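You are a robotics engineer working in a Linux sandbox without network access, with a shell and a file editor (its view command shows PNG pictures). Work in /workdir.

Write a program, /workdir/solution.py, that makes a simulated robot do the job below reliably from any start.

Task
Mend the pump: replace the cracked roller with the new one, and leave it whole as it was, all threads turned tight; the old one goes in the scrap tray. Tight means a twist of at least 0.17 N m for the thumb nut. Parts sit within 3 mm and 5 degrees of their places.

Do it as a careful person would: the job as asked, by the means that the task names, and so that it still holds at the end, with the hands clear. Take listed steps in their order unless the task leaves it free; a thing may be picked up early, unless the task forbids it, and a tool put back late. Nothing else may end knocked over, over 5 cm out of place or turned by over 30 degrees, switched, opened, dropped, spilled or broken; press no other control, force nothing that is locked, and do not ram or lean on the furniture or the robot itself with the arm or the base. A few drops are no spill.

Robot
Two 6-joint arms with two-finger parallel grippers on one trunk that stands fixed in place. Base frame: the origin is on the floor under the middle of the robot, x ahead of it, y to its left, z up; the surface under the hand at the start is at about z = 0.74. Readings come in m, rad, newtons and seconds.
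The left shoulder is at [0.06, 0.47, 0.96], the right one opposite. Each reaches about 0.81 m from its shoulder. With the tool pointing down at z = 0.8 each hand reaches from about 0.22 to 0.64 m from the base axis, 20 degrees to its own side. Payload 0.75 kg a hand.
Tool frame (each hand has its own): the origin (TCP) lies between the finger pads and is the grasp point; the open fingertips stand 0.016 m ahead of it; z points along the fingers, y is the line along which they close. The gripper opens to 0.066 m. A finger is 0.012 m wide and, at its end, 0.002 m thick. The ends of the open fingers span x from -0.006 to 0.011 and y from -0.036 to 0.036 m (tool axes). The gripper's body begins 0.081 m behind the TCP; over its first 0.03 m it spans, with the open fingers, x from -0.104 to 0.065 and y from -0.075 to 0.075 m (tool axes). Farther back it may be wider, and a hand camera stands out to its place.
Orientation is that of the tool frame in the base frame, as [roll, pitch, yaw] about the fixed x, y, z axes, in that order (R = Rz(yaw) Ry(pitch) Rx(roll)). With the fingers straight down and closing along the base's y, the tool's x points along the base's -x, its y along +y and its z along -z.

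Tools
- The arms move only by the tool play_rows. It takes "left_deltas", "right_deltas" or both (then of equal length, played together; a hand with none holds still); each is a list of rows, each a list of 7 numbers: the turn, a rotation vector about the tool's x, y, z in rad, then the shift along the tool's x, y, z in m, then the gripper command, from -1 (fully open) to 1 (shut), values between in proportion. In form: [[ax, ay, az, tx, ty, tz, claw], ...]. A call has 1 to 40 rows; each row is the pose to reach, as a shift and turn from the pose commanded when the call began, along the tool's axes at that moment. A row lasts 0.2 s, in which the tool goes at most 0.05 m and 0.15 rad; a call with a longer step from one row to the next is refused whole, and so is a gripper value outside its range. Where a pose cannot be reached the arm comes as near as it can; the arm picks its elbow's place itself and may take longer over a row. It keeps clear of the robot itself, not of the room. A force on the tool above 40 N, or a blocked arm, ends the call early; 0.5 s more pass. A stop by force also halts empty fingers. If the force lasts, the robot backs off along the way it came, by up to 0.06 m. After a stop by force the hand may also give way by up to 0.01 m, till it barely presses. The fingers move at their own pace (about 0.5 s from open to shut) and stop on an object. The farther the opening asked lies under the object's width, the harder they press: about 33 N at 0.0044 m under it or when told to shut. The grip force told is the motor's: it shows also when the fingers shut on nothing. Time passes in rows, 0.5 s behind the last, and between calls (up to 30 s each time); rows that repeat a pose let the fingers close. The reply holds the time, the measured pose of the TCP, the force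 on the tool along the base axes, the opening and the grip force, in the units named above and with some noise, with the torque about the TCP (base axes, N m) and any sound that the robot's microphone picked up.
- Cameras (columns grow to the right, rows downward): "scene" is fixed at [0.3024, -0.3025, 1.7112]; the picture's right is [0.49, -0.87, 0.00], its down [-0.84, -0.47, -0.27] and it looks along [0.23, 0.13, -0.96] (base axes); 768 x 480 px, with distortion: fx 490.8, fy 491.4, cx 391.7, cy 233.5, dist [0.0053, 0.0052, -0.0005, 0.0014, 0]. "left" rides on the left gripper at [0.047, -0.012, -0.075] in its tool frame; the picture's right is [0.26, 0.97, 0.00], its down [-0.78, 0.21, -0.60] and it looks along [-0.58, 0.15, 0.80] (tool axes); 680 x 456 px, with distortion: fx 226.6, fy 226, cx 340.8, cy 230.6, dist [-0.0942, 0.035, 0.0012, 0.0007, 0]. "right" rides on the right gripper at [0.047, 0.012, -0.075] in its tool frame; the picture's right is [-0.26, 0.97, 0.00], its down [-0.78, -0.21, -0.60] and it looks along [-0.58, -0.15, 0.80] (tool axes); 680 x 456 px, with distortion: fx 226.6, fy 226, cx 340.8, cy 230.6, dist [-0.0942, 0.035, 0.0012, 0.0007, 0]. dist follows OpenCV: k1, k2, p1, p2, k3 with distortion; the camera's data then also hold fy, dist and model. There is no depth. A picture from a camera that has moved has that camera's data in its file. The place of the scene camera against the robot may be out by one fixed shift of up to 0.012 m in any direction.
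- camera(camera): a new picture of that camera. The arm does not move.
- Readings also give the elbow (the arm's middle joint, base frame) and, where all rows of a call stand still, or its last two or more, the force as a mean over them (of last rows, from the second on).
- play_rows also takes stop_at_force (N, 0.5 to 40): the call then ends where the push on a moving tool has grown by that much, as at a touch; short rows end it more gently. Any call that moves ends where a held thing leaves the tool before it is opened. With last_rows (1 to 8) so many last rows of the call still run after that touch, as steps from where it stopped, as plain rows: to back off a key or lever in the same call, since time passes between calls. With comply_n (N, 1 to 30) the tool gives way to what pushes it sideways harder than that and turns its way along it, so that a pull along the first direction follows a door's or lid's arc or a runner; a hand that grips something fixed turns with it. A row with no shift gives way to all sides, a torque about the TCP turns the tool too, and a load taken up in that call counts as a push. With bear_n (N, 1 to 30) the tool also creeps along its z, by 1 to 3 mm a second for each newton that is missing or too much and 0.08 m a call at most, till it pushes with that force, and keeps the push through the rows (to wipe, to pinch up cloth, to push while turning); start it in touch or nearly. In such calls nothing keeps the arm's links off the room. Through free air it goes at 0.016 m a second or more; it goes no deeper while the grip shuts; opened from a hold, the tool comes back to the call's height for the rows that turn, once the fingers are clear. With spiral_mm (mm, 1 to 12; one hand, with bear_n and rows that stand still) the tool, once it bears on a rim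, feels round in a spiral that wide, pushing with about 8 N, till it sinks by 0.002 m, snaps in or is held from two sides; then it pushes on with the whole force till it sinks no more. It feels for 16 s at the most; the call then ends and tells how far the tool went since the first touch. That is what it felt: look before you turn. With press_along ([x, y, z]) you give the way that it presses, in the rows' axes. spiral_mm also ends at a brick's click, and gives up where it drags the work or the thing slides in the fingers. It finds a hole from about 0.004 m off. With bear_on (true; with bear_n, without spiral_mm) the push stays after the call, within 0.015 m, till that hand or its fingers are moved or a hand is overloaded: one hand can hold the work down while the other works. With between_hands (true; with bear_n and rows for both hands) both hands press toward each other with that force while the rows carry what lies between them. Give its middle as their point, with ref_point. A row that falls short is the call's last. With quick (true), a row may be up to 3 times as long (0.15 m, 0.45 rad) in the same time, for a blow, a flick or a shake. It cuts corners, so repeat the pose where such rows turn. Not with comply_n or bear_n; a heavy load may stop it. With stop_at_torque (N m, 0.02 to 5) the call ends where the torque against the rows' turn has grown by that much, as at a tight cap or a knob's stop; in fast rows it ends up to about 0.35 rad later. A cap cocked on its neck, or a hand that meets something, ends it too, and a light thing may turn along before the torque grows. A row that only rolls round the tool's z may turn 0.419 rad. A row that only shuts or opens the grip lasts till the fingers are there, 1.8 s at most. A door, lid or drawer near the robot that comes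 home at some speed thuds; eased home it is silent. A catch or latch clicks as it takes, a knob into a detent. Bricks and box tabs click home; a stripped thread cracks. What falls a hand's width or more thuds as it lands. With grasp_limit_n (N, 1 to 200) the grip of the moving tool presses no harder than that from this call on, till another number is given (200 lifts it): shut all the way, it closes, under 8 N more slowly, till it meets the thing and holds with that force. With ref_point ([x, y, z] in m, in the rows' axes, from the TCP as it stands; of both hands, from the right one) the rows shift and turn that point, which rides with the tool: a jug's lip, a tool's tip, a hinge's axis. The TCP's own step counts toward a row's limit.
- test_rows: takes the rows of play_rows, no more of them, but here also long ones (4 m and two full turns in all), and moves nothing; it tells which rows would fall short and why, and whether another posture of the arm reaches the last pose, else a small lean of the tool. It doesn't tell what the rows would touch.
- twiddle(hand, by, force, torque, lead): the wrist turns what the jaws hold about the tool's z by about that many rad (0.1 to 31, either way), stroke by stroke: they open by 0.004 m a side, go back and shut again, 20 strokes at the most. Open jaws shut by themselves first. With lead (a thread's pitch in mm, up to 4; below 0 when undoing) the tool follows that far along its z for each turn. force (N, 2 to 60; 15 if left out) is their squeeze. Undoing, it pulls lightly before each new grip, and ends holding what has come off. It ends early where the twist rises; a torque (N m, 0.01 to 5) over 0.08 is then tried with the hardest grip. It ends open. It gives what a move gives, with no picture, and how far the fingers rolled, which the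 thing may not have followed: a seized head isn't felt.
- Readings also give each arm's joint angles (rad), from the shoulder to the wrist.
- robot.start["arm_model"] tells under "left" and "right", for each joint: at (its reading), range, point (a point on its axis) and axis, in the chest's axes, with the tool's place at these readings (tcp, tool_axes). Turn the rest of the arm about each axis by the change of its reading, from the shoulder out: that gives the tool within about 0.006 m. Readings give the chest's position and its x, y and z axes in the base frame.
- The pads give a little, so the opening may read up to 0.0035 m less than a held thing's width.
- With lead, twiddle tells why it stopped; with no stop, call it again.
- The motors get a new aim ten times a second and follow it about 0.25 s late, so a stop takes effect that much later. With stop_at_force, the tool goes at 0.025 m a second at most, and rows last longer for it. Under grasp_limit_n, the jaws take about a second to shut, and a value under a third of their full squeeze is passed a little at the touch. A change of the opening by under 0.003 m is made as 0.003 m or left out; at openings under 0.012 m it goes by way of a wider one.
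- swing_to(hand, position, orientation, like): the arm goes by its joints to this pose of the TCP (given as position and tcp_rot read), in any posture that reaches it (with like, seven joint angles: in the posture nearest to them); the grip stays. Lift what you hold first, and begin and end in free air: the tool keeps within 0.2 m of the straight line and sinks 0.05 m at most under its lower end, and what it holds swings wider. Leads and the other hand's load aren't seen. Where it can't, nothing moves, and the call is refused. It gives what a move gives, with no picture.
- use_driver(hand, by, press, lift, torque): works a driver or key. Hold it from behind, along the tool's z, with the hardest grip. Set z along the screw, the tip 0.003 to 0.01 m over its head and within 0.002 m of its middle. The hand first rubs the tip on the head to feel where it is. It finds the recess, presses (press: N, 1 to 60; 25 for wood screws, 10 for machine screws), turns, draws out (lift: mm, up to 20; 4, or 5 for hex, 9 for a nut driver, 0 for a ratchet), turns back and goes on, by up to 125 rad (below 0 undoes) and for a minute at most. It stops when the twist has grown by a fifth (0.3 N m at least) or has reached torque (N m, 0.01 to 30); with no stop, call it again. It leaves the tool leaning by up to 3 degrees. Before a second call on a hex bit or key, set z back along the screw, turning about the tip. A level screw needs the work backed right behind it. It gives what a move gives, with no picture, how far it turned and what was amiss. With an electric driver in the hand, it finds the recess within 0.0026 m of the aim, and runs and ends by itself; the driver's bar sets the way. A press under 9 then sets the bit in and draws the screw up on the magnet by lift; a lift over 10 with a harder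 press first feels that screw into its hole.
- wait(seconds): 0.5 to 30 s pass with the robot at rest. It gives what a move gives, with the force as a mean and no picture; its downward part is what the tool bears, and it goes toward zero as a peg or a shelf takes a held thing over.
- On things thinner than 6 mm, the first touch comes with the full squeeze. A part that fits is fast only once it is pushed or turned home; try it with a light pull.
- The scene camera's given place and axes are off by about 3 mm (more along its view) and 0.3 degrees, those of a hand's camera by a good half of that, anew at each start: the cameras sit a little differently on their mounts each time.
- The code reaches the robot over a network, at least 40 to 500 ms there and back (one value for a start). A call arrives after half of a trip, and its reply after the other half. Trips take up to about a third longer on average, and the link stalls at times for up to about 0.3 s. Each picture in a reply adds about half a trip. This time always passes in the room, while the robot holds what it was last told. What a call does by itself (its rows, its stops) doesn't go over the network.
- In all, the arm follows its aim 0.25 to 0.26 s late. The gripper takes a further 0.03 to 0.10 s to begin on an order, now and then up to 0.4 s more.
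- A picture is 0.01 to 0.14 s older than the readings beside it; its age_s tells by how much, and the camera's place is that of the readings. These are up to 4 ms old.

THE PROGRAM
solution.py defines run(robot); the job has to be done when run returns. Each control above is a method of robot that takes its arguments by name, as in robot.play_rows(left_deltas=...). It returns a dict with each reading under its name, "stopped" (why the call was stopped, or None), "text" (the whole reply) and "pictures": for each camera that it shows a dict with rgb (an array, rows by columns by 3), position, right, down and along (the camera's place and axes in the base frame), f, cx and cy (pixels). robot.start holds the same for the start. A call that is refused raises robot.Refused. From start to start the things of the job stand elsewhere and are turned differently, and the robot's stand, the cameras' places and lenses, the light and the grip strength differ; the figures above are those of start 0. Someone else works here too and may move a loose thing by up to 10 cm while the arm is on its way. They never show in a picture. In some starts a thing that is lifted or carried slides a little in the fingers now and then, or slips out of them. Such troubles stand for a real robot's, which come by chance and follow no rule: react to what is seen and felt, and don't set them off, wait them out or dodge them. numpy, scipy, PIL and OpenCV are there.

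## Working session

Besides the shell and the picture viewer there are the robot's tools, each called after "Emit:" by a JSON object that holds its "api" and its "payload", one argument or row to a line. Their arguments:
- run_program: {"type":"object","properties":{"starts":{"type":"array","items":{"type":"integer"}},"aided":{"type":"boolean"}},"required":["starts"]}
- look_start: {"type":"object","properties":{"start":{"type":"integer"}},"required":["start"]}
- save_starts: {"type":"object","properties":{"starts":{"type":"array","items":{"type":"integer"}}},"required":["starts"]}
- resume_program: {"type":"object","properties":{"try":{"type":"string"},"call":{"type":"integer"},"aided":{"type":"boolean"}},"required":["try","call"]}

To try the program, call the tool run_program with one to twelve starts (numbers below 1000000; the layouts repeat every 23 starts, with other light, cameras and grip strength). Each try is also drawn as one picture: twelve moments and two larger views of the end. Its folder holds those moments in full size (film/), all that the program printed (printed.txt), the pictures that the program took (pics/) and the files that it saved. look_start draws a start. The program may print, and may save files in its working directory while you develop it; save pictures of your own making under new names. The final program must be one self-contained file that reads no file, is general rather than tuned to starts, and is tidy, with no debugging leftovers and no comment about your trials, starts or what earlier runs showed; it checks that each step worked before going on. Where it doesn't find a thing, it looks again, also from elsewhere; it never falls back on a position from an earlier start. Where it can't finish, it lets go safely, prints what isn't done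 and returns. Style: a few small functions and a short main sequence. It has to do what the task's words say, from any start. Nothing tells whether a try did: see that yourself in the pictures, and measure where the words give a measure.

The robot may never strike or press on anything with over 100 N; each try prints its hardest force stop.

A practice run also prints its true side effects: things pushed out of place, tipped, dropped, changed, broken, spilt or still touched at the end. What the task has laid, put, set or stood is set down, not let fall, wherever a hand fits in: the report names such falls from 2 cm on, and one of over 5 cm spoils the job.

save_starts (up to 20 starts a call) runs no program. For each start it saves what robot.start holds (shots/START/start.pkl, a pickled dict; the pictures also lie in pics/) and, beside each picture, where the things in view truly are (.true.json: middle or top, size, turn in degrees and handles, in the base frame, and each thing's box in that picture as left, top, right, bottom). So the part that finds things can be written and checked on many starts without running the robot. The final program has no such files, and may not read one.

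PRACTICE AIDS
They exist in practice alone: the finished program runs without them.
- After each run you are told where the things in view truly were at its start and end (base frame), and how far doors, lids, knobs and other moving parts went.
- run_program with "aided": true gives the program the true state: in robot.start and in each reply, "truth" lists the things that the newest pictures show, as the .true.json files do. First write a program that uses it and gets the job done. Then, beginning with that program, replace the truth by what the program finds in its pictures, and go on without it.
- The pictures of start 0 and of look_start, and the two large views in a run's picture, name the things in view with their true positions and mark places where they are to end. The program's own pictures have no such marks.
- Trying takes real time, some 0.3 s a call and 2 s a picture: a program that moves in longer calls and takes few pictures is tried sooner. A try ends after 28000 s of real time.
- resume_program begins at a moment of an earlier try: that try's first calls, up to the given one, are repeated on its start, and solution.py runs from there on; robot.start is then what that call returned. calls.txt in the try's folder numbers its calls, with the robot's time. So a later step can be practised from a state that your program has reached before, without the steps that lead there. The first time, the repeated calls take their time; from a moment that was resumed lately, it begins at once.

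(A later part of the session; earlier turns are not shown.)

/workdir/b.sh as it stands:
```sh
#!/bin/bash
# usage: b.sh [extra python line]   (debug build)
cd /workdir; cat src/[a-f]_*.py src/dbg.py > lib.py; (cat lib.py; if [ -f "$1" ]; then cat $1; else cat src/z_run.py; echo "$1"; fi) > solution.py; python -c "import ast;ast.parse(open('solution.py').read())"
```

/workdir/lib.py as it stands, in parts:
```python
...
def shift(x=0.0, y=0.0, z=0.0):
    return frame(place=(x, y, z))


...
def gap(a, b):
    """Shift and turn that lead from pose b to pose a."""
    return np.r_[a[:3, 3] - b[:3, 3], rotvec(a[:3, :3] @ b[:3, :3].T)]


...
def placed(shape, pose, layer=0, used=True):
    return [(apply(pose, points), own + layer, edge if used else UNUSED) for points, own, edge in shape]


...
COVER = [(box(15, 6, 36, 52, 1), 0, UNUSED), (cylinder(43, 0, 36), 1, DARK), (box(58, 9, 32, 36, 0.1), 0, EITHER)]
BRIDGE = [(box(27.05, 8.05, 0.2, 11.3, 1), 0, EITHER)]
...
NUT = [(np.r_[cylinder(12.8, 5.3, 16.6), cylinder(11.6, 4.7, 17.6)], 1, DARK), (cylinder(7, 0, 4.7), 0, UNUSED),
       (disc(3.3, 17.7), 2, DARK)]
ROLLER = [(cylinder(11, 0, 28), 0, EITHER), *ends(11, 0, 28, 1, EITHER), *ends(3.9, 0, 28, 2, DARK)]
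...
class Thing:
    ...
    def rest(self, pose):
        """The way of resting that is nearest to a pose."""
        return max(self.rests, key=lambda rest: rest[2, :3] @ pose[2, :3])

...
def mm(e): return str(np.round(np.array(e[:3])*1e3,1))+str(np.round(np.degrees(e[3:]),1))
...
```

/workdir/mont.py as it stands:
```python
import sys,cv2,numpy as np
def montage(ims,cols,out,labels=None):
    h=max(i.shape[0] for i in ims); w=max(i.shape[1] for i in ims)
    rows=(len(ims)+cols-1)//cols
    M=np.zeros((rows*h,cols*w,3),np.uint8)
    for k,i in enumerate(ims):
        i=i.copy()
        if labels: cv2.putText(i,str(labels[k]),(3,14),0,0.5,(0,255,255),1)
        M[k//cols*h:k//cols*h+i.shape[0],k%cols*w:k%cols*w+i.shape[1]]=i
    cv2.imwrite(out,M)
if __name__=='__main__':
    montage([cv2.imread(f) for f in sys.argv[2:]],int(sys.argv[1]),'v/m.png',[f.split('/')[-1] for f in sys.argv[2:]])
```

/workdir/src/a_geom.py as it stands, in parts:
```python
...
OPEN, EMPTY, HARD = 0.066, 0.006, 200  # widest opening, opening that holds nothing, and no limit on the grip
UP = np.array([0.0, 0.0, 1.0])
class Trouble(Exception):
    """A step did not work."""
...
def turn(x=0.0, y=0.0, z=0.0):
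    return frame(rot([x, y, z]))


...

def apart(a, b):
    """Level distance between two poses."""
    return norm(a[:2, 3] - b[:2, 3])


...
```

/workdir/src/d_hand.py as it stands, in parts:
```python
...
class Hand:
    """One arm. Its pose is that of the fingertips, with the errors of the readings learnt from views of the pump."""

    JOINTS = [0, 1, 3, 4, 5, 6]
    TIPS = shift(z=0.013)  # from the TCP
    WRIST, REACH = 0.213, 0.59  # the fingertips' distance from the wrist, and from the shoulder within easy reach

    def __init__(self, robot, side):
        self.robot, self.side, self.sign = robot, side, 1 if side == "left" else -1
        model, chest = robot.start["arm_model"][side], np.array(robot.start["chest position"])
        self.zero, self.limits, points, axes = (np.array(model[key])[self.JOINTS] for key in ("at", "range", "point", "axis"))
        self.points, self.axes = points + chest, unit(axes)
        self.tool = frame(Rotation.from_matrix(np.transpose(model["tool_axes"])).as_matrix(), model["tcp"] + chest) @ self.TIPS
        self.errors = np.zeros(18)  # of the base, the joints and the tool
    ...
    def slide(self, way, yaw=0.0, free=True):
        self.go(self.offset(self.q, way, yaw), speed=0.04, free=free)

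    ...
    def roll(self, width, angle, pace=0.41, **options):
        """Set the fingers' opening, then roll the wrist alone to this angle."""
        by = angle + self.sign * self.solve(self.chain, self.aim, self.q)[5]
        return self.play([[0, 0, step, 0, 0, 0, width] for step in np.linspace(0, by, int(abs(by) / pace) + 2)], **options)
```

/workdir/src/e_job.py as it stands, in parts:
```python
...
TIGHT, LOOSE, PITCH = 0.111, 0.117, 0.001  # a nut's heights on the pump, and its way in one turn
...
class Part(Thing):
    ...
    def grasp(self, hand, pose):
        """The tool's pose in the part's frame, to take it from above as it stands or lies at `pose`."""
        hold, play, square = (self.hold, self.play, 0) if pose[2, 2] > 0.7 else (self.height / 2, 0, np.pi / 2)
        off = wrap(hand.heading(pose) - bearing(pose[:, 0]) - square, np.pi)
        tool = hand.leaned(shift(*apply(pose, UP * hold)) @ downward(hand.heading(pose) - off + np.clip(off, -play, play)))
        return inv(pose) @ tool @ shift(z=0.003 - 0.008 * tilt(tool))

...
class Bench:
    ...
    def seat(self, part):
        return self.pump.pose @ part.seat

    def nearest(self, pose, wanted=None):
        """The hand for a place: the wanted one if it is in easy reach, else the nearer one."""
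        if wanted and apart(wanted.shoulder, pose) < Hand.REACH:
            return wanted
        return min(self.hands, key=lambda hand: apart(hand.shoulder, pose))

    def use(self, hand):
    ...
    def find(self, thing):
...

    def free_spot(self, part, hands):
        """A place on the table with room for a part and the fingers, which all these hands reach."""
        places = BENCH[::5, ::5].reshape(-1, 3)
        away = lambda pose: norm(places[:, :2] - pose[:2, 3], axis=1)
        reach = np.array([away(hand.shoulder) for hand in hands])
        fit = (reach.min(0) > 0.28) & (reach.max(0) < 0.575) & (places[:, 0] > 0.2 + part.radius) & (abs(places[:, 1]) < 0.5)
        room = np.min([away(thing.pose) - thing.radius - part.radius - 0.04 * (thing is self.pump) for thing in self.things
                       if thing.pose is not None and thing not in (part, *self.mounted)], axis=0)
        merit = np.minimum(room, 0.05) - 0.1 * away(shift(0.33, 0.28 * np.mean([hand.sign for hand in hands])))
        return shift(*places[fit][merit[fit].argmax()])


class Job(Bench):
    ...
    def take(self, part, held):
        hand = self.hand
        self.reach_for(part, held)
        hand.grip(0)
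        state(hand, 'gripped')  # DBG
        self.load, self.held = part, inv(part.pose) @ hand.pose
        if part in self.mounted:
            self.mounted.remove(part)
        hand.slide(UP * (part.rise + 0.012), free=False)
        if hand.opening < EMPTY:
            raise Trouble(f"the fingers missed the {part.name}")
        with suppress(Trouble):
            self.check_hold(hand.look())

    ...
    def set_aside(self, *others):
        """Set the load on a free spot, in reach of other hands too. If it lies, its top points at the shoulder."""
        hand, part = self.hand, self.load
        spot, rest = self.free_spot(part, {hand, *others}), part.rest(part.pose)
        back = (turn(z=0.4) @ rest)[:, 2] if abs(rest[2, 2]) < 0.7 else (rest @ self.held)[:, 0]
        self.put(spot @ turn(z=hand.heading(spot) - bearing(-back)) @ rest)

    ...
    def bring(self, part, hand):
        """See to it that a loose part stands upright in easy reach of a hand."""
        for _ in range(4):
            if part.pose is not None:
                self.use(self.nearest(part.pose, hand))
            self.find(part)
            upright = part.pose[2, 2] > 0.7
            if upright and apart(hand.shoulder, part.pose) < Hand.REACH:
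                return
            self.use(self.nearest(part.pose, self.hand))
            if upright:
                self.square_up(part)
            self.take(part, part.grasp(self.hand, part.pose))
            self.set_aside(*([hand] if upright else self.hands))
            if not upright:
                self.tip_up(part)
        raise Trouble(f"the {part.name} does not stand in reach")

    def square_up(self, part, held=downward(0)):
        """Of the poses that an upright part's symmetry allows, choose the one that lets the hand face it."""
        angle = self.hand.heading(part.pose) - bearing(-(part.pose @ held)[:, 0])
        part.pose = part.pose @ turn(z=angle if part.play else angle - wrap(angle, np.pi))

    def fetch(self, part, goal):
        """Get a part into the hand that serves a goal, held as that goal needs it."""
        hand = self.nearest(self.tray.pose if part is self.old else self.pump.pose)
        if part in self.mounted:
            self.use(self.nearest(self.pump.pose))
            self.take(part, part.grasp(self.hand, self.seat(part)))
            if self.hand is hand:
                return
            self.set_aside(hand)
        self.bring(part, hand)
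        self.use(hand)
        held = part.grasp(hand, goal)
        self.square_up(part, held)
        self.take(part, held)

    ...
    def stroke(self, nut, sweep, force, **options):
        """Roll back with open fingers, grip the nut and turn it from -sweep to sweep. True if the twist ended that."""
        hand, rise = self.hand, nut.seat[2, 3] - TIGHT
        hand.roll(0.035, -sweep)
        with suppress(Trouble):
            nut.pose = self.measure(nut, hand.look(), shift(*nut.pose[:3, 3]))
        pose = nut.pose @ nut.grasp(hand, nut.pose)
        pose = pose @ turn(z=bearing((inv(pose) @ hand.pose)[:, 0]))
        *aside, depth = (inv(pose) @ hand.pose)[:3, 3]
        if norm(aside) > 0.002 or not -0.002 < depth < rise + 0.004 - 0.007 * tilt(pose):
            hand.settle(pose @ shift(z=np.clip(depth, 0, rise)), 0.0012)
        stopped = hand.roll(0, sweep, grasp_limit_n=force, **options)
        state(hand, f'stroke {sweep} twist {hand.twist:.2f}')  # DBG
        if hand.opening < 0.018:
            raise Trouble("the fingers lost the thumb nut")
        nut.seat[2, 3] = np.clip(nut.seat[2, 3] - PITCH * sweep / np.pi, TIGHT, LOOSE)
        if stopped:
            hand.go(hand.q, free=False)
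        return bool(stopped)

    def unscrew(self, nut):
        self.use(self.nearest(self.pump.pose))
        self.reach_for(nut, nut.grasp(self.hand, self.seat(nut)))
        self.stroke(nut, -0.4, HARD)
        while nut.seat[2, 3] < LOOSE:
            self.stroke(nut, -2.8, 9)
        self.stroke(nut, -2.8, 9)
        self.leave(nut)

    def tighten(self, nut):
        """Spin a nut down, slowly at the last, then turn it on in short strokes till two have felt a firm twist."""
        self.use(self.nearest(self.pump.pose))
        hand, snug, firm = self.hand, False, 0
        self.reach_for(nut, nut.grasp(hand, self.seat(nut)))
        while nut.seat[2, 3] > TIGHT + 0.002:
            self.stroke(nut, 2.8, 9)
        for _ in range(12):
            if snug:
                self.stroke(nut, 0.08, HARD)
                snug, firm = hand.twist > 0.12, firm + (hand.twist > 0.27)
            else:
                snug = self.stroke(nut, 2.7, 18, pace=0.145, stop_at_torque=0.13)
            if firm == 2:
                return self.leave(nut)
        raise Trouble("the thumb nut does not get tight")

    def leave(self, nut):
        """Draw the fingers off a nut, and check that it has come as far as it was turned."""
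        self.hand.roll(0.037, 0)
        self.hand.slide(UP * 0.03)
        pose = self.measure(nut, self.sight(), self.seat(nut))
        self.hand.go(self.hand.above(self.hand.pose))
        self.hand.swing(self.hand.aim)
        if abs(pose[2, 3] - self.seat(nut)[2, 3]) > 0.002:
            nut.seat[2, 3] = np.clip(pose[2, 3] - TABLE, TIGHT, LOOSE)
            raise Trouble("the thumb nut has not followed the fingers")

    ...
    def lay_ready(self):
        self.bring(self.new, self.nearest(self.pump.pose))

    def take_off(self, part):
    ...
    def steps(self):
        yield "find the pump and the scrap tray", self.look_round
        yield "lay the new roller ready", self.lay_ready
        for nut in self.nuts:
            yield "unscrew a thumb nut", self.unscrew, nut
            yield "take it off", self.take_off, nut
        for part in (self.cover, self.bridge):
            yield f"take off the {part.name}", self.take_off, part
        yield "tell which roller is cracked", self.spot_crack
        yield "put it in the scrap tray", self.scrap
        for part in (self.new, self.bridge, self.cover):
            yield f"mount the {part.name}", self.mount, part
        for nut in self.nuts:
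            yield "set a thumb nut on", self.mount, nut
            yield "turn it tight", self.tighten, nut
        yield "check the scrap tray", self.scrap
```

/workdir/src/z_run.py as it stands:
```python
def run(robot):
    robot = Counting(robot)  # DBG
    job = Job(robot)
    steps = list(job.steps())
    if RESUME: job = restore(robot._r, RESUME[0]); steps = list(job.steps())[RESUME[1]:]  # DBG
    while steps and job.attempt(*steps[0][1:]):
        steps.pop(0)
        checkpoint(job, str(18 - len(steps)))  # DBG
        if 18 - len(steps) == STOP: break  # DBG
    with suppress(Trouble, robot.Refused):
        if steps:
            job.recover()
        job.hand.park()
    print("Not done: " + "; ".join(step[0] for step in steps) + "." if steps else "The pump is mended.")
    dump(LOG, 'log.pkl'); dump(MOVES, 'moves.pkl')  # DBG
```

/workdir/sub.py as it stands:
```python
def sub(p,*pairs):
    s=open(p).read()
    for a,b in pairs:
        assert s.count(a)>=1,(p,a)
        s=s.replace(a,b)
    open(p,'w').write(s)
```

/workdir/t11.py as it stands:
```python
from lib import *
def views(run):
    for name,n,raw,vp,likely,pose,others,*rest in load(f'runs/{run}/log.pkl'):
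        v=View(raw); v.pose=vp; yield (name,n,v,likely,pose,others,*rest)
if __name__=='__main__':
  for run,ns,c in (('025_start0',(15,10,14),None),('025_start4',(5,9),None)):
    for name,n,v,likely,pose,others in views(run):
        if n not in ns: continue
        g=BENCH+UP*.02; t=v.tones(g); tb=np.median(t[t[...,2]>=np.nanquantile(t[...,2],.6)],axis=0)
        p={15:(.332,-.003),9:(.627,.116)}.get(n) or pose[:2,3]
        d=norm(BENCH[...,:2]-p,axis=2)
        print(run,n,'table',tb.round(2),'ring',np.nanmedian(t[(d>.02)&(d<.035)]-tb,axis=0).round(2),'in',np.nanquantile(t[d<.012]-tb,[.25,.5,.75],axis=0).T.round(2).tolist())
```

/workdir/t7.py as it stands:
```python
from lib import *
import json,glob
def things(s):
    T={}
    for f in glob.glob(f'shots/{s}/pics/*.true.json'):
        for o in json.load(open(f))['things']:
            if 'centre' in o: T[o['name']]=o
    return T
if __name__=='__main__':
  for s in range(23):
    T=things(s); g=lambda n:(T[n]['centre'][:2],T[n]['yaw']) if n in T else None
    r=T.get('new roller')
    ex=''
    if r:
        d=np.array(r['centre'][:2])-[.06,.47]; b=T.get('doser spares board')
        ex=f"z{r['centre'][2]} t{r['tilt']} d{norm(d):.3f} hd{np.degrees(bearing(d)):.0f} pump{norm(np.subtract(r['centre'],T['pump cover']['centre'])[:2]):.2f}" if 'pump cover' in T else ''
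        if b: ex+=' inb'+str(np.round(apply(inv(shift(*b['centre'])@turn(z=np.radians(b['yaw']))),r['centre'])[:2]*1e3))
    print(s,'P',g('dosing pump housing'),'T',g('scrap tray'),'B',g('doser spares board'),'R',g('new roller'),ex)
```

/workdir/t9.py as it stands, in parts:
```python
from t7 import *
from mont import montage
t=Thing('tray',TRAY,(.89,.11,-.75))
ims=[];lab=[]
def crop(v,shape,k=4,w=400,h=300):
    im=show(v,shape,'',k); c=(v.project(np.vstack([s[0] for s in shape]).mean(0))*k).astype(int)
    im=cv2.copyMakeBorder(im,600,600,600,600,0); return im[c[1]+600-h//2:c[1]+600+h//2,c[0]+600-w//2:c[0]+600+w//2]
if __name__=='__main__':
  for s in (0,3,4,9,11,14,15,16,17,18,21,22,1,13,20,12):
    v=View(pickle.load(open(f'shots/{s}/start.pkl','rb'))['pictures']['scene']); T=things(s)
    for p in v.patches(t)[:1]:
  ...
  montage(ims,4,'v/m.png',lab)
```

Emit:
{"api": "run_program", "payload": {
  "starts": [0,1],
  "aided": true
}}

```text
start 0: the program ran to its end; ended at 201 s after 78 calls; force stops 0; side effects: none; picture: runs/031_start0/film.png
truly, at the start (base frame, m): dosing pump housing middle [0.529, -0.137, 0.801], turned -117.0 degrees; pump roller middle [0.542, -0.125, 0.82], turned -117.0 degrees; new roller middle [0.587, 0.146, 0.762], turned 110.0 degrees; roller bridge middle [0.534, -0.14, 0.84], turned -117.0 degrees; pump cover middle [0.534, -0.14, 0.841], turned -117.0 degrees; thumb nut middle [0.562, -0.086, 0.86], turned -117.0 degrees; thumb nut middle [0.506, -0.195, 0.86], turned -117.0 degrees; cracked roller middle [0.526, -0.156, 0.82], turned -117.0 degrees; scrap tray top [0.516, -0.374, 0.744], turned -91.0 degrees; doser spares board middle [0.546, 0.141, 0.75], turned -78.0 degrees; scrap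 tray middle [0.516, -0.374, 0.752], turned -91.0 degrees
truly, at the end (base frame, m): dosing pump housing middle [0.525, -0.133, 0.801], turned -116.0 degrees; pump roller middle [0.538, -0.12, 0.82], turned -116.0 degrees; new roller middle [0.323, -0.001, 0.754], turned 81.0 degrees; roller bridge middle [0.53, -0.136, 0.84], turned -116.0 degrees; pump cover middle [0.53, -0.136, 0.841], turned -116.0 degrees; thumb nut middle [0.396, -0.008, 0.749], turned 29.0 degrees; thumb nut middle [0.503, -0.19, 0.86], turned -116.0 degrees; cracked roller middle [0.523, -0.151, 0.82], turned -116.0 degrees; scrap tray top [0.516, -0.374, 0.744], turned -91.0 degrees; scrap tray middle [0.516, -0.374, 0.752], turned -91.0 degrees
49 F [14.7 11.4  5. ] M [-0.18  0.29 -0.06] gf 7.6 []
  measure thumb nut [0.1 0.2 0.6][-0.   0.  -0.1] 0.8
stroke -2.8 twist -0.02 t 120.4 p [569.6 -84.7 865.1] op 0.0251 F [12.3  8.7  4.4] M [-0.25  0.14 -0.05] gf 6.3 []
  measure thumb nut [-0.1 -0.4  1.1][-0.   0.   0.1] 0.75
stroke -2.8 twist 0.01 t 130.5 p [569.3 -84.6 865.7] op 0.0251 F [-8.2 -6.5 -0.2] M [ 0.01 -0.1  -0.01] gf 6.2 []
  measure thumb nut [-0.2 -0.2  0.3][-0.1  0.1  0. ] 0.81
stroke -2.8 twist -0.08 t 140.6 p [569.3 -84.7 865. ] op 0.0253 F [18.2 13.6  5.7] M [-0.25  0.35 -0.07] gf 7.5 []
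  measure thumb nut [-0.1  0.1  2.4][-2.4  2.6  0.4] 0.89
stroke -2.8 twist -0.07 t 150.8 p [569.4 -84.8 865.5] op 0.0251 F [12.4  9.6  4.2] M [-0.12  0.31 -0.04] gf 6.6 []
  measure thumb nut [0.4 0.4 0. ][-0.   0.  -0.1] 0.78
stroke -2.8 twist -0.01 t 160.5 p [569.5 -84.5 866.2] op 0.0253 F [-6.2 -4.3  0.2] M [-0.07  0.16  0.  ] gf 6.8 []
  measure thumb nut [-0.   0.1  0.5][-0.  0.  0.] 0.67
stroke -2.8 twist -0.09 t 170.4 p [564.  -80.7 863. ] op 0.0251 F [-9.  -5.1  1.1] M [ 0.13  0.09 -0.05] gf 7.7 []
  measure thumb nut [-5.2  2.8  0.7][-1.1 -1.1 -0.6] 0.7
    miss [-2.8  4.5  0.2][-0.4 -0.  -0.1]
    miss [-0.2  0.6  0.4][-1.5 -0.7  0.1]
stroke -2.8 twist -0.04 t 182.6 p [562.  -80.2 862.1] op 0.0242 F [-16.4 -12.3   0.6] M [0.1  0.09 0.  ] gf 9.6 []
  sight [ 4.8 -4.9 -0.2][-0.   0.1 -0.7] 0.97 chi 103
PUMP [ 537.8 -135.2  740. ][ 0.   0.  63.8]
  measure thumb nut [ 0.1 -0.7 -0.5][0. 0. 0.] 0.23
Trouble: the thumb nut is not where it should be.
trouble t 188.2 p [563.6 -81.4 888. ] op 0.0372 F [13.4  9.8  1.6] M [-0.25  0.17  0.01] gf 0.0 []
   T dosing pump housing [0.525, -0.133, 0.801] -116.0 0;   T pump roller [0.538, -0.12, 0.82] -116.0 0;   T new roller [0.323, -0.001, 0.754] 81.0 0;   T roller bridge [0.53, -0.136, 0.84] -116.0 0;   T pump cover [0.53, -0.136, 0.841] -116.0 0;   T thumb nut [0.396, -0.008, 0.749] 29.0 180;   T thumb nut [0.503, -0.19, 0.86] -116.0 0;   T cracked roller [0.523, -0.151, 0.82] -116.0 0;   T doser leaflet [0.778, -0.152, 0.873] -86.0 0;   T doser spares board [0.546, 0.141, 0.75] -78.0 0;   T scrap tray [0.516, -0.374, 0.752] -91.0 0;
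Not done: unscrew a thumb nut; take it off; unscrew a thumb nut; take it off; take off the cover; take off the bridge; tell which roller is cracked; put it in the scrap tray; mount the new roller; mount the bridge; mount the cover; set a thumb nut on; turn it tight; set a thumb nut on; turn it tight; check the scrap tray.

start 1: the program ran to its end; ended at 73 s after 35 calls; force stops 0; side effects: none; picture: runs/031_start1/film.png
truly, at the start (base frame, m): dosing pump housing middle [0.429, 0.052, 0.801], turned -135.0 degrees; pump roller middle [0.445, 0.06, 0.82], turned -135.0 degrees; new roller middle [0.603, 0.219, 0.751], turned 87.0 degrees; roller bridge middle [0.433, 0.048, 0.84], turned -135.0 degrees; pump cover middle [0.433, 0.048, 0.841], turned -135.0 degrees; thumb nut middle [0.476, 0.091, 0.86], turned -135.0 degrees; thumb nut middle [0.39, 0.005, 0.86], turned -135.0 degrees; cracked roller middle [0.421, 0.036, 0.82], turned -135.0 degrees; scrap tray top [0.525, -0.239, 0.744], turned -85.0 degrees; scrap tray middle [0.525, -0.239, 0.752], turned -85.0 degrees; doser spares board middle [0.531, 0.244, 0.75], turned -90.0 degrees
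truly, at the end (base frame, m): dosing pump housing middle [0.429, 0.052, 0.801], turned -135.0 degrees; pump roller middle [0.445, 0.06, 0.82], turned -135.0 degrees; new roller middle [0.334, 0.28, 0.751], turned -149.0 degrees; roller bridge middle [0.433, 0.048, 0.84], turned -135.0 degrees; pump cover middle [0.433, 0.048, 0.841], turned -135.0 degrees; thumb nut middle [0.476, 0.091, 0.86], turned -135.0 degrees; thumb nut middle [0.39, 0.005, 0.86], turned -135.0 degrees; cracked roller middle [0.421, 0.036, 0.82], turned -135.0 degrees; scrap tray top [0.525, -0.239, 0.744], turned -85.0 degrees; doser spares board middle [0.531, 0.244, 0.75], turned -90.0 degrees; scrap tray middle [0.525, -0.239, 0.752], turned -85.0 degrees
left fingers [-0.4 -1.7  0.5][-0. -0.  0.] 0.96
right fingers [-3.2  1.   1. ][ 0. -0. -0.] 1.0
 find pump 4 0.9 [429.1  47.5 743.6][-0.1  0.1 45.1]
PUMP [429.1  47.5 740. ][ 0.   0.  45.1]
 find scrap tray 1 0.97 [ 520.9 -243.2  742.5][-0.1  0.1 94.7]
== CHECKPOINT 1 call 10 t 14.7
  sight [-1.2  2.2 -0.2][ 1.9  0.9 -2.3] 0.92 chi 2
 find new roller 2 0.9 [585.3 218.  750.9][70.6 67.2 67.3]
  measure new roller [ 1.2 -1.5  0.2][-0.  -0.1  0.2] 0.84
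    miss [  1.9  -1.4 -24.9][ 0.3  0.  -0. ]
    miss [-0.4 -0.4  1.5][0.4 0.4 0. ]
gripped t 35.4 p [601.8 215.1 747.3] op 0.0207 F [18.2 -9.   0.8] M [0.22 0.34 0.  ] gf 32.7 []
  measure new roller [ 1.1 -0.2  0. ][-0.5  1.9 -0.6] 0.86
  measure new roller [ 0.3 -0.1  0.1][ 0.1 -0.   0.8] 0.79
Trouble: out of reach.
trouble t 48.8 p [250.  -41.3 755. ] op 0.0207 F [ 1.5 -4.4  4.5] M [0.38 0.2  0.01] gf 32.9 ["left hand out of reach, approached as far as the arm can: row 2 (row 2: the arm would meet the robot's body; short by 0.004 m and 0.0 rad)"]
   T dosing pump housing [0.429, 0.052, 0.801] -135.0 0;   T pump roller [0.445, 0.06, 0.82] -135.0 0;   T new roller [0.253, -0.042, 0.756] 177.0 90;   T roller bridge [0.433, 0.048, 0.84] -135.0 0;   T pump cover [0.433, 0.048, 0.841] -135.0 0;   T thumb nut [0.476, 0.091, 0.86] -135.0 0;   T thumb nut [0.39, 0.005, 0.86] -135.0 0;   T cracked roller [0.421, 0.036, 0.82] -135.0 0;   T scrap tray [0.525, -0.239, 0.752] -85.0 0;   T doser spares board [0.531, 0.244, 0.75] -90.0 0;
  measure new roller [-0.1 -0.1  0.1][-0.  -0.  -0.5] 0.73
down t 65.5 p [332.2 279.4 747.7] op 0.0207 F [-0.7 -0.8  9.6] M [0.21 0.42 0.02] gf 32.9 []
[ 2.  -1.3  0.4][-0.  -0.5 -0.4]
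  measure new roller [-0.5 -0.   0.2][ 0.1  0.1 -0.3] 0.95
Not done: lay the new roller ready; unscrew a thumb nut; take it off; unscrew a thumb nut; take it off; take off the cover; take off the bridge; tell which roller is cracked; put it in the scrap tray; mount the new roller; mount the bridge; mount the cover; set a thumb nut on; turn it tight; set a thumb nut on; turn it tight; check the scrap tray.
```

```bash
cd /workdir && sed -n '/CHECKPOINT 2/,$p' runs/031_start0/printed.txt | head -12 | cut -c1-150; cat > t16.py <<'E'
from t11 import *
import sys
from mont import montage
from t9 import crop
ims=[];lab=[]
for name,n,v,likely,pose,others,tr,pump in views(sys.argv[1]):
    if name==sys.argv[2] and int(sys.argv[3])<=n<=int(sys.argv[4]):
        T=[(o['centre'],o['yaw'],o['tilt']) for o in tr or [] if o['name']==name and norm(np.array(o['centre'])[:2]-pose[:2,3])<.04]
        print(n,mm(gap(inv(pump)@pose,shift()))[:24],T)
        sh={'thumb nut':NUT,'cover':COVER,'bridge':BRIDGE}.get(name,ROLLER)
        ims.append(crop(v,placed(sh,pose)+others,2,300,240) if 0 else crop(v,placed(sh,pose),2,300,240)); lab.append(str(n))
montage(ims,5,'v/m.png',lab)
E
python t16.py 031_start0 "thumb nut" 0 99
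```

```text
== CHECKPOINT 2 call 36 t 83.4
  sight [ 0.1  0.4 -0.4][0.1 0.3 0. ] 0.96 chi 0
    miss [  1.1   2.5 -26.9][-0.9  0.8  0.3]
    miss [-1.6 -2.  -3.5][-1.   0.6 -0.2]
    miss [-0.1  0.9 -0.9][-0.3  0.1  0.2]
  measure thumb nut [-1.4 -0.4  1. ][-0.  -0.   0.1] 0.94
    miss [-2.1 -0.4 -2.3][-0.7  0.8 -0. ]
    miss [-0.4  0.4 -1.2][-0.7 -0.2  0.4]
stroke -0.4 twist -0.25 t 101.4 p [568.5 -85.7 864.4] op 0.024 F [7.9 5.8 4.6] M [ 0.12  0.88 -0.06] gf 32.6 []
  measure thumb nut [ 0.7  1.  -0.5][-0.1  0.  -0.2] 0.79
stroke -2.8 twist -0.07 t 110.4 p [569.8 -84.7 864.5] op 0.0249 F [14.7 11.4  5. ] M [-0.18  0.29 -0.06] gf 7.6 []
  measure thumb nut [0.1 0.2 0.6][-0.   0.  -0.1] 0.8
12 [ 60.1   1.1 112. ][ -0. [([0.562, -0.086, 0.86], -117.0, 0)]
13 [ 61.2   0.9 111.5][ -0. [([0.561, -0.086, 0.86], -71.0, 0)]
14 [ 61.4   0.8 112.1][ -0. [([0.562, -0.086, 0.861], -105.0, 0)]
15 [ 61.1   0.7 113.2][ -0. [([0.562, -0.086, 0.862], -151.0, 0)]
16 [ 60.8   0.9 113.4][ -0. [([0.562, -0.086, 0.863], 165.0, 0)]
17 [ 60.8   1.  115.9][ -0. [([0.562, -0.086, 0.864], 121.0, 0)]
18 [ 61.3   0.8 115.9][ -0. [([0.562, -0.086, 0.864], 76.0, 0)]
19 [ 61.4   0.9 116.5][ -0. [([0.562, -0.086, 0.865], 31.0, 0)]
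20 [ 61.5   6.8 117.1][ -1. [([0.556, -0.082, 0.866], -117.0, 0)]
21 [ 60.5  -0.5 116.5][0. 0 []
```

View /workdir/v/m.png

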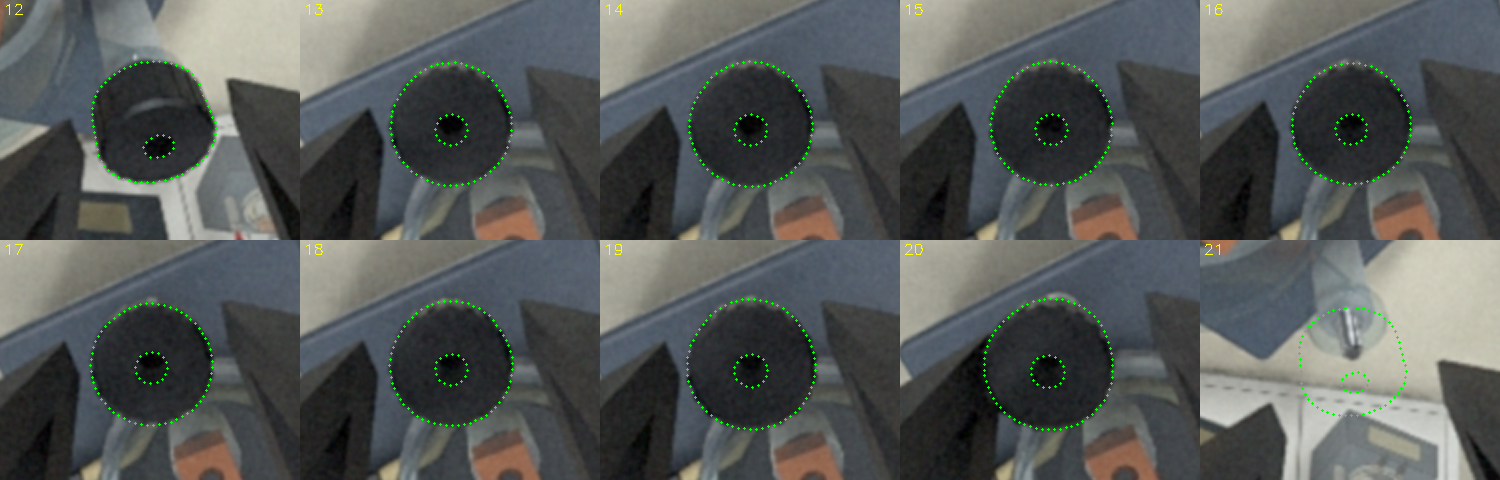

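```bash
cd /workdir && grep -n "thumb nut" runs/021_start4/printed.txt | cut -c1-220 | tail -32; grep -c . runs/02[2-4]_start4/printed.txt; grep "thumb nut" runs/017_start4/printed.txt runs/016_start4/printed.txt | cut -c1-200 | head -24
```

```text
87:  measure thumb nut [-0.2  0.2  0.2][-0.   0.   0.4] 0.99
95:  measure thumb nut [ 0.5 -0.2  0.3][-0.   0.1  0. ] 0.98
98:  measure thumb nut [-0.1 -0.   0.3][ 0.  0. -0.] 0.81
102:   T dosing pump housing [0.455, -0.143, 0.801] -126.0 0;   T thumb nut [0.403, -0.452, 0.749] -122.0 0;   T thumb nut [0.425, -0.196, 0.874] -96.0 0;
106:  measure thumb nut [-0.1 -0.1 -0. ][-0.   0.1 -0. ] 0.81
107:   T dosing pump housing [0.455, -0.143, 0.801] -126.0 0;   T thumb nut [0.403, -0.452, 0.749] -122.0 0;   T thumb nut [0.425, -0.196, 0.866] -96.0 0;
109:  measure thumb nut [0.  0.2 6. ][-0.2  1.  -0. ] 0.8
runs/022_start4/printed.txt:37
runs/023_start4/printed.txt:21
runs/024_start4/printed.txt:45
```

```bash
cd /workdir && cut -c1-210 runs/022_start4/printed.txt | head -24; grep -l "nut" runs/01*/printed.txt
```

```text
    miss [ -1.2  -0.7 -27.4][-1.2  1.4 -0.2]
    miss [ 0.5 -0.2  1.3][ 0.4 -0.8  0. ]
stroke t 516.7 p [ 424.3 -195.5  863.6] op 0.0242 F [7.8 6.  0.7] M [-0.08  0.27  0.  ] gf 8.7 []
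0 None twist -0.002 lag 0.0156
   T dosing pump housing [0.455, -0.143, 0.801] -126.0 0;   T thumb nut [0.403, -0.452, 0.749] -122.0 0;   T thumb nut [0.425, -0.196, 0.865] -55.0 0;
stroke t 526.3 p [ 424.1 -195.8  863.3] op 0.0242 F [1.3 0.4 0.3] M [ 0.11 -0.01  0.  ] gf 8.7 []
1 None twist 0.004 lag 0.0128
   T dosing pump housing [0.455, -0.143, 0.801] -126.0 0;   T thumb nut [0.403, -0.452, 0.749] -122.0 0;   T thumb nut [0.425, -0.196, 0.864] -16.0 0;
stroke t 534.9 p [ 424.4 -195.4  863.3] op 0.0242 F [7.5 5.8 0. ] M [-0.06  0.09  0.07] gf 9.3 []
2 None twist 0.068 lag 0.0138
   T dosing pump housing [0.455, -0.143, 0.801] -126.0 0;   T thumb nut [0.403, -0.452, 0.749] -122.0 0;   T thumb nut [0.424, -0.196, 0.863] 25.0 0;
stroke t 544.1 p [ 424.2 -195.6  863.3] op 0.0242 F [2.6 2.3 0.5] M [ 0.15 -0.05 -0.01] gf 9.0 []
3 None twist -0.005 lag 0.0194
   T dosing pump housing [0.455, -0.143, 0.801] -126.0 0;   T thumb nut [0.403, -0.452, 0.749] -122.0 0;   T thumb nut [0.424, -0.196, 0.862] 67.0 0;
stroke t 553.0 p [ 424.3 -195.6  863.2] op 0.0242 F [3.6 2.4 0. ] M [ 0.14 -0.14  0.03] gf 8.3 []
4 None twist 0.034 lag 0.0102
   T dosing pump housing [0.455, -0.143, 0.801] -126.0 0;   T thumb nut [0.403, -0.452, 0.749] -122.0 0;   T thumb nut [0.424, -0.196, 0.862] 110.0 0;
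== CHECKPOINT half call 271 t None
    miss [ 0.4  0.3 -2.7][ 0.4 -0.9 -0. ]
    miss [-0.3 -0.   1.3][ 0.5 -0.9 -0.8]
stroke t 563.3 p [ 424.3 -195.4  858.3] op 0.0246 F [-0.8 -1.1 -0.6] M [ 0.28 -0.17 -0.02] gf 8.6 []
5 None twist -0.011 lag 0.0103
   T dosing pump housing [0.455, -0.143, 0.801] -126.0 0;   T thumb nut [0.403, -0.452, 0.749] -122.0 0;   T thumb nut [0.424, -0.196, 0.861] 153.0 0;
stroke t 572.2 p [ 425.  -193.2  859.7] op 0.0242 F [10.5  7.6 -0.2] M [-0.06  0.03  0.13] gf 8.4 []
runs/010_start12/printed.txt
runs/012_start4/printed.txt
runs/013_start4/printed.txt
runs/015_start4/printed.txt
runs/018_start4/printed.txt
```

```bash
cd /workdir && cut -c1-210 runs/022_start4/printed.txt | sed -n 25,30p;  grep "T thumb" runs/024_start4/printed.txt | cut -c100-200 | tail -5; grep -h "T thumb" runs/013_start4/printed.txt runs/015_start4/printed.txt runs/018_start4/printed.txt| cut -c1-200 | head -30
```

```text
6 None twist 0.128 lag 0.0138
   T dosing pump housing [0.455, -0.144, 0.801] -127.0 0;   T thumb nut [0.403, -0.452, 0.749] -122.0 0;   T thumb nut [0.423, -0.197, 0.86] -108.0 0;
stroke t 579.9 p [ 423.  -201.2  859. ] op 0.0074 F [-7.  -2.9 -1.2] M [ 0.18 -0.24 -0.05] gf 0.0 ['stopped in row 9 (right hand): the held thing left the tool; the commanded pose is now the measured one']
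Traceback (most recent call last):
```

```bash
cd /workdir && python - <<'E'
from sub import sub
sub('src/e_job.py',
('''    def nearest(self, pose, wanted=None):
        """The hand for a place: the wanted one if it is in easy reach, else the nearer one."""
        if wanted and apart(wanted.shoulder, pose) < Hand.REACH:
            return wanted
''','''    def nearest(self, pose, wanted=None):
        """The hand for a place: the wanted one if it reaches there, else the nearer one."""
        if wanted and apart(wanted.shoulder, pose) < Hand.REACH:
            return wanted
'''),
('''    def free_spot(self, part, hands):
''','''    def free_spot(self, part, hands, least_reach):
'''),
('''(reach.min(0) > 0.28) & (reach.max(0) < 0.575) & (places[:, 0] > 0.2 + part.radius) &''','''(reach.min(0) > least_reach) & (reach.max(0) < 0.575) & (places[:, 0] > 0.285) &'''),
('''        self.load, self.held = part, inv(part.pose) @ hand.pose
        if part in self.mounted:
            self.mounted.remove(part)
        hand.slide(UP * (part.rise + 0.012), free=False)
        if hand.opening < EMPTY:
            raise Trouble(f"the fingers missed the {part.name}")
        with suppress(Trouble):
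''','''        gripped, missed = hand.pose, hand.opening < EMPTY
        hand.slide(UP * (part.rise + 0.014), free=False)
        if hand.pose[2, 3] < gripped[2, 3] + part.rise:
            raise Trouble(f"the {part.name} does not come free")
        if part in self.mounted:
            self.mounted.remove(part)
        if missed:
            raise Trouble(f"the fingers missed the {part.name}")
        self.load, self.held = part, inv(part.pose) @ gripped
        with suppress(Trouble):
'''),
('''        spot, rest = self.free_spot(part, {hand, *others}), part.rest(part.pose)
        back = (turn(z=0.4) @ rest)[:, 2] if abs(rest[2, 2]) < 0.7 else (rest @ self.held)[:, 0]
''','''        rest = part.rest(part.pose)
        spot = self.free_spot(part, {hand, *others}, 0.28 if upright(rest) else 0.5)
        back = (turn(z=0.4) @ rest)[:, 2] if abs(rest[2, 2]) < 0.7 else (rest @ self.held)[:, 0]
'''),
('''            upright = part.pose[2, 2] > 0.7
            if upright and apart(hand.shoulder, part.pose) < Hand.REACH:
                return
            self.use(self.nearest(part.pose, self.hand))
            if upright:
                self.square_up(part)
            self.take(part, part.grasp(self.hand, part.pose))
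            self.set_aside(*([hand] if upright else self.hands))
            if not upright:
''','''            if upright(part.pose) and self.nearest(part.pose, hand) is hand:
                return
            self.use(self.nearest(part.pose, self.hand))
            if upright(part.pose):
                self.square_up(part)
            self.take(part, part.grasp(self.hand, part.pose))
            self.set_aside(hand)
            if not upright(part.pose):
'''),
('''        """See to it that a loose part stands upright in easy reach of a hand."""''','''        """See to it that a loose part stands upright in reach of a hand."""'''),
('''if pose[2, 2] > 0.7 else''','''if upright(pose) else'''),
('''    def fetch(self, part, goal):
        """Get a part into the hand that serves a goal, held as that goal needs it."""
        hand = self.nearest(self.tray.pose if part is self.old else self.pump.pose)
        if part in self.mounted:
            self.use(self.nearest(self.pump.pose))
''','''    def hand_for(self, part):
        """The hand that takes a part to where it belongs."""
        if part is self.old:
            return self.nearest(self.tray.pose)
        return self.nearest(self.pump.pose, self.nearest(part.pose) if part is self.new else None)

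    def fetch(self, part, goal):
        """Get a part into the hand that serves its goal, held as that goal needs it."""
        hand = self.hand_for(part)
        if part in self.mounted:
            self.use(self.nearest(self.pump.pose, hand))
'''),
('''        self.stroke(nut, -0.4, HARD)
        while nut.seat[2, 3] < LOOSE:
            self.stroke(nut, -2.8, 9)
        self.stroke(nut, -2.8, 9)
        self.leave(nut)
''','''        self.stroke(nut, -0.4, HARD)
        while nut.seat[2, 3] < LOOSE - 1.2 * PITCH:
            self.stroke(nut, -2.8, 9)
        while nut.seat[2, 3] < LOOSE + 0.35 * PITCH:
            self.stroke(nut, -0.5, 9)
        self.leave(nut)
'''),
('''    def unscrew(self, nut):
''','''    def unscrew(self, nut):
        """Spin a nut up, and off its thread in short strokes, which do not cock it on the stud."""
'''),
('''        nut.seat[2, 3] = np.clip(nut.seat[2, 3] - PITCH * sweep / np.pi, TIGHT, LOOSE)
''','''        nut.seat[2, 3] = max(nut.seat[2, 3] - PITCH * sweep / np.pi, TIGHT)
'''),
('''        while nut.seat[2, 3] > TIGHT + 0.002:
''','''        self.stroke(nut, 0.5, 9)
        while nut.seat[2, 3] > TIGHT + 2 * PITCH:
'''),
('''        self.hand.roll(0.037, 0)
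''','''        nut.seat[2, 3] = min(nut.seat[2, 3], LOOSE)
        self.hand.roll(0.037, 0)
'''),
('''        self.bring(self.new, self.nearest(self.pump.pose))
''','''        self.find(self.new)
        self.bring(self.new, self.hand_for(self.new))
'''),
('''        if part in self.mounted:
            self.fetch(part, self.seat(part))
''','''        if part in self.mounted:
            if part in self.nuts:
                self.unscrew(part)
            self.fetch(part, self.seat(part))
'''),
('''        for nut in self.nuts:
            yield "unscrew a thumb nut", self.unscrew, nut
            yield "take it off", self.take_off, nut
        for part in (self.cover, self.bridge):
''','''        for part in (*self.nuts, self.cover, self.bridge):
'''))
sub('src/a_geom.py',('''def apart(a, b):''','''def upright(pose):
    return pose[2, 2] > 0.7


def apart(a, b):'''))
sub('src/d_hand.py',('''0.213, 0.59  # the fingertips' distance from the wrist, and from the shoulder within easy reach''','''0.213, 0.65  # the fingertips' distance from the wrist, and from the shoulder without much lean'''))
sub('src/z_run.py',('18 -','16 -'))
E
./b.sh "TRIES=2"
```

```text
(no output)
```

Emit:
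{"api": "run_program", "payload": {
  "starts": [0,1],
  "aided": true
}}

```text
start 0: the program ran to its end; ended at 1039 s after 432 calls; force stops 1, the hardest at 40 N; side effects: none; picture: runs/032_start0/film.png
truly, at the start (base frame, m): dosing pump housing middle [0.529, -0.137, 0.801], turned -117.0 degrees; pump roller middle [0.542, -0.125, 0.82], turned -117.0 degrees; new roller middle [0.587, 0.146, 0.762], turned 110.0 degrees; roller bridge middle [0.534, -0.14, 0.84], turned -117.0 degrees; pump cover middle [0.534, -0.14, 0.841], turned -117.0 degrees; thumb nut middle [0.562, -0.086, 0.86], turned -117.0 degrees; thumb nut middle [0.506, -0.195, 0.86], turned -117.0 degrees; cracked roller middle [0.526, -0.156, 0.82], turned -117.0 degrees; scrap tray top [0.516, -0.374, 0.744], turned -91.0 degrees; doser spares board middle [0.546, 0.141, 0.75], turned -78.0 degrees; scrap tray middle [0.516, -0.374, 0.752], turned -91.0 degrees
truly, at the end (base frame, m): dosing pump housing middle [0.527, -0.13, 0.801], turned -121.0 degrees; pump roller middle [0.54, -0.119, 0.82], turned -121.0 degrees; new roller middle [0.523, -0.148, 0.82], turned 48.0 degrees; roller bridge middle [0.531, -0.134, 0.84], turned -123.0 degrees; pump cover middle [0.532, -0.133, 0.841], turned -121.0 degrees; thumb nut middle [0.564, -0.081, 0.861], turned -175.0 degrees; thumb nut middle [0.357, -0.349, 0.749], turned 22.0 degrees; cracked roller middle [0.523, -0.371, 0.758], turned -138.0 degrees; scrap tray top [0.516, -0.374, 0.744], turned -91.0 degrees; scrap tray middle [0.516, -0.374, 0.752], turned -91.0 degrees
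ool; the commanded pose is now the measured one']
   T dosing pump housing [0.529, -0.136, 0.801] -117.0 0;   T pump roller [0.542, -0.124, 0.82] -117.0 0;   T new roller [0.527, -0.154, 0.82] 53.0 0;   T roller bridge [0.534, -0.14, 0.84] -118.0 0;   T pump cover [0.535, -0.139, 0.841] -116.0 0;   T thumb nut [0.562, -0.085, 0.862] -176.0 0;   T thumb nut [0.357, -0.349, 0.749] 22.0 0;   T cracked roller [0.523, -0.371, 0.758] -138.0 0;   T doser leaflet [0.778, -0.152, 0.873] -86.0 0;   T doser spares board [0.546, 0.141, 0.75] -78.0 0;   T scrap tray [0.516, -0.374, 0.752] -91.0 0;
 find pump 4 0.83 [ 542.1 -138.6  741.7][-0.   0.  63.1]
PUMP [ 542.1 -138.6  740. ][ 0.   0.  63.1]
  sight [0.1 0.5 0.1][ 0.2  0.1 -0.2] 0.94 chi 2
    miss [  1.4   0.6 -18.9][-0.6  0.6  0.2]
    miss [-0.2 -0.4 -1.7][-0.3  0.4 -0.2]
  measure thumb nut [-1.1 -0.1  1.3][ 0.1 -0.1 -0. ] 0.99
    miss [-0.8 -1.7 -0.8][-0.3  0.5  0. ]
    miss [-0.9 -1.5 -4.3][-0.1  0.4 -0.4]
    miss [0.8 1.7 5.8][ 0.9 -0.6 -0.1]
    miss [1.7 0.7 7. ][ 0.6 -0.8  0.3]
    miss [0.6 0.9 6.1][ 0.7 -0.4 -0.1]
    miss [1.3 0.  5. ][ 0.3 -0.4 -0. ]
stroke 0.5 twist 0.10 t 1009.5 p [569.1 -83.7 863.3] op 0.0249 F [-1.3  0.3  0.1] M [-0.46  0.25  0.04] gf 9.5 ['stops so far: 1, the hardest at 40 N']
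  measure thumb nut [0.9 0.7 0.1][-0.  -0.1 -0.1] 0.94
stroke 2.7 twist 0.02 t 1029.0 p [568.4 -78.3 874.2] op 0.0 F [-4.2 -4.4 -0.9] M [ 0.19 -0.33  0.  ] gf 26.0 ['stops so far: 1, the hardest at 40 N', 'stopped in row 39 (right hand): the held thing left the tool; the commanded pose is now the measured one']
Trouble: the fingers lost the thumb nut.
trouble t 1029.0 p [568.4 -78.3 874.2] op 0.0 F [-4.2 -4.4 -0.9] M [ 0.19 -0.33  0.  ] gf 26.0 ['stops so far: 1, the hardest at 40 N', 'stopped in row 39 (right hand): the held thing left the tool; the commanded pose is now the measured one']
   T dosing pump housing [0.527, -0.13, 0.801] -121.0 0;   T pump roller [0.54, -0.119, 0.82] -121.0 0;   T new roller [0.523, -0.148, 0.82] 48.0 0;   T roller bridge [0.531, -0.134, 0.84] -123.0 0;   T pump cover [0.532, -0.133, 0.841] -121.0 0;   T thumb nut [0.564, -0.081, 0.861] -175.0 0;   T thumb nut [0.357, -0.349, 0.749] 22.0 0;   T cracked roller [0.523, -0.371, 0.758] -138.0 0;   T doser leaflet [0.778, -0.152, 0.873] -86.0 0;   T doser spares board [0.546, 0.141, 0.75] -78.0 0;   T scrap tray [0.516, -0.374, 0.752] -91.0 0;
Not done: turn it tight; set a thumb nut on; turn it tight; check the scrap tray.

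start 1: the program ran to its end; ended at 966 s after 442 calls; force stops 0; side effects: none; picture: runs/032_start1/film.png
truly, at the start (base frame, m): dosing pump housing middle [0.429, 0.052, 0.801], turned -135.0 degrees; pump roller middle [0.445, 0.06, 0.82], turned -135.0 degrees; new roller middle [0.603, 0.219, 0.751], turned 87.0 degrees; roller bridge middle [0.433, 0.048, 0.84], turned -135.0 degrees; pump cover middle [0.433, 0.048, 0.841], turned -135.0 degrees; thumb nut middle [0.476, 0.091, 0.86], turned -135.0 degrees; thumb nut middle [0.39, 0.005, 0.86], turned -135.0 degrees; cracked roller middle [0.421, 0.036, 0.82], turned -135.0 degrees; scrap tray top [0.525, -0.239, 0.744], turned -85.0 degrees; scrap tray middle [0.525, -0.239, 0.752], turned -85.0 degrees; doser spares board middle [0.531, 0.244, 0.75], turned -90.0 degrees
truly, at the end (base frame, m): dosing pump housing middle [0.428, 0.056, 0.801], turned -132.0 degrees; pump roller middle [0.444, 0.064, 0.82], turned -132.0 degrees; new roller middle [0.422, 0.039, 0.82], turned -90.0 degrees; roller bridge middle [0.433, 0.051, 0.84], turned -132.0 degrees; pump cover middle [0.434, 0.051, 0.841], turned -132.0 degrees; thumb nut middle [0.474, 0.097, 0.86], turned 10.0 degrees; thumb nut middle [0.392, 0.007, 0.86], turned -3.0 degrees; cracked roller middle [0.531, -0.241, 0.758], turned -162.0 degrees; scrap tray top [0.525, -0.239, 0.744], turned -85.0 degrees; scrap tray middle [0.525, -0.239, 0.752], turned -85.0 degrees; doser spares board middle [0.531, 0.244, 0.75], turned -90.0 degrees
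. ][-0.  -0.1 -0. ] 0.88 chi 0
    miss [  1.2   0.6 -24.7][ 1.4  0.7 -0.1]
    miss [ 0.3 -0.6  1.7][-0.2 -0.  -0. ]
  measure thumb nut [-0.4  0.6  1.1][-0.   0.   0.2] 0.89
stroke 0.5 twist 0.02 t 854.1 p [387.4   4.5 864.1] op 0.0241 F [ 10.4 -14.    7.6] M [0.31 0.51 0.  ] gf 9.8 []
  measure thumb nut [-0.5 -1.  -0.1][ 0. -0. -0.] 0.88
stroke 2.8 twist 0.03 t 862.3 p [386.8   4.2 862.8] op 0.0241 F [  8.8 -11.7   5.8] M [0.33 0.27 0.03] gf 8.4 []
  measure thumb nut [ 0.1 -0.2 -0.7][0.  0.  0.1] 0.86
stroke 2.8 twist 0.05 t 871.4 p [386.5   4.5 862.9] op 0.0241 F [-5.   5.6  0.5] M [-0.35 -0.15  0.04] gf 8.7 []
  measure thumb nut [-0.1  0.1 -0.5][-0. -0. -0.] 0.84
stroke 2.8 twist 0.01 t 880.6 p [386.5   4.5 863.2] op 0.0244 F [-10.9  15.4  -1.7] M [-0.33 -0.28  0.01] gf 8.0 []
  measure thumb nut [-0.  -0.2 -1.2][-0.  0.  0.] 0.78
stroke 2.8 twist 0.08 t 889.8 p [386.6   4.3 863.3] op 0.0244 F [-5.9  7.3 -1. ] M [-0.06 -0.06  0.08] gf 8.1 []
  measure thumb nut [-0.1  0.1 -1.1][-0.   0.1  0.1] 0.85
stroke 2.8 twist 0.09 t 899.2 p [386.6   4.3 863.2] op 0.0244 F [-0.5  0.8  2.3] M [-0.19 -0.2   0.1 ] gf 8.8 []
  measure thumb nut [-0.1  0.2 -2.2][ 0. -0. -0.] 0.9
    miss [-0.2 -0.1 -2.4][ 0.5  0.6 -0. ]
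    miss [ 0.4 -0.1  2.8][ 0.2  0.2 -0.5]
    miss [ 0.4 -0.9  2.7][ 0.   0.3 -0.1]
    miss [-0.2 -0.   3. ][ 0.3  0.4 -0. ]
    miss [ 0.9 -0.9  3.1][ 0.1  0.1 -0.1]
    miss [-0.4  0.4  0.6][0.6 0.5 0. ]
stroke 2.7 twist 0.06 t 922.1 p [386.4   4.3 860.3] op 0.0241 F [-5.4  5.7  0.1] M [-0.09 -0.09  0.06] gf 15.6 []
  measure thumb nut [-0.4  0.2  0.5][ 0. -0.  0.] 0.9
stroke 2.7 twist -0.16 t 937.2 p [387.2   5.4 861.1] op 0.0238 F [-3.9  5.7 -0.1] M [-0.11 -0.12 -0.16] gf 16.1 ['stopped in row 25 (left hand): the torque grew by the amount asked; the commanded pose is now the measured one']
  measure thumb nut [ 1.2  0.7 -0.6][-0.   0.   0.1] 0.89
stroke 0.08 twist 0.28 t 942.5 p [386.8   5.4 861.6] op 0.0235 F [ 7.9 -9.2 -0.7] M [-0.34  0.31  0.24] gf 32.6 []
  measure thumb nut [-0.   0.1 -0.1][-0.1  0.  -0. ] 0.94
stroke 0.08 twist 0.29 t 945.8 p [386.2   5.7 862.1] op 0.0235 F [ 10.2 -15.    0.2] M [0.05 0.08 0.29] gf 33.4 []
  sight [ 0.2  0.3 -0.1][-0.1 -0.2  0.1] 0.93 chi 0
  measure thumb nut [0.  0.1 0.8][-0.  0. -0.] 0.95
== CHECKPOINT 15 call 436 t 952.9
 find scrap tray 1 0.96 [ 523.6 -241.8  737.9][ 0.   0.  93.3]
 find cracked roller 1 1.0 [ 527.9 -245.1  739.5][-0.  -0.  46.2]
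== CHECKPOINT 16 call 441 t 962.7
The pump is mended.
```

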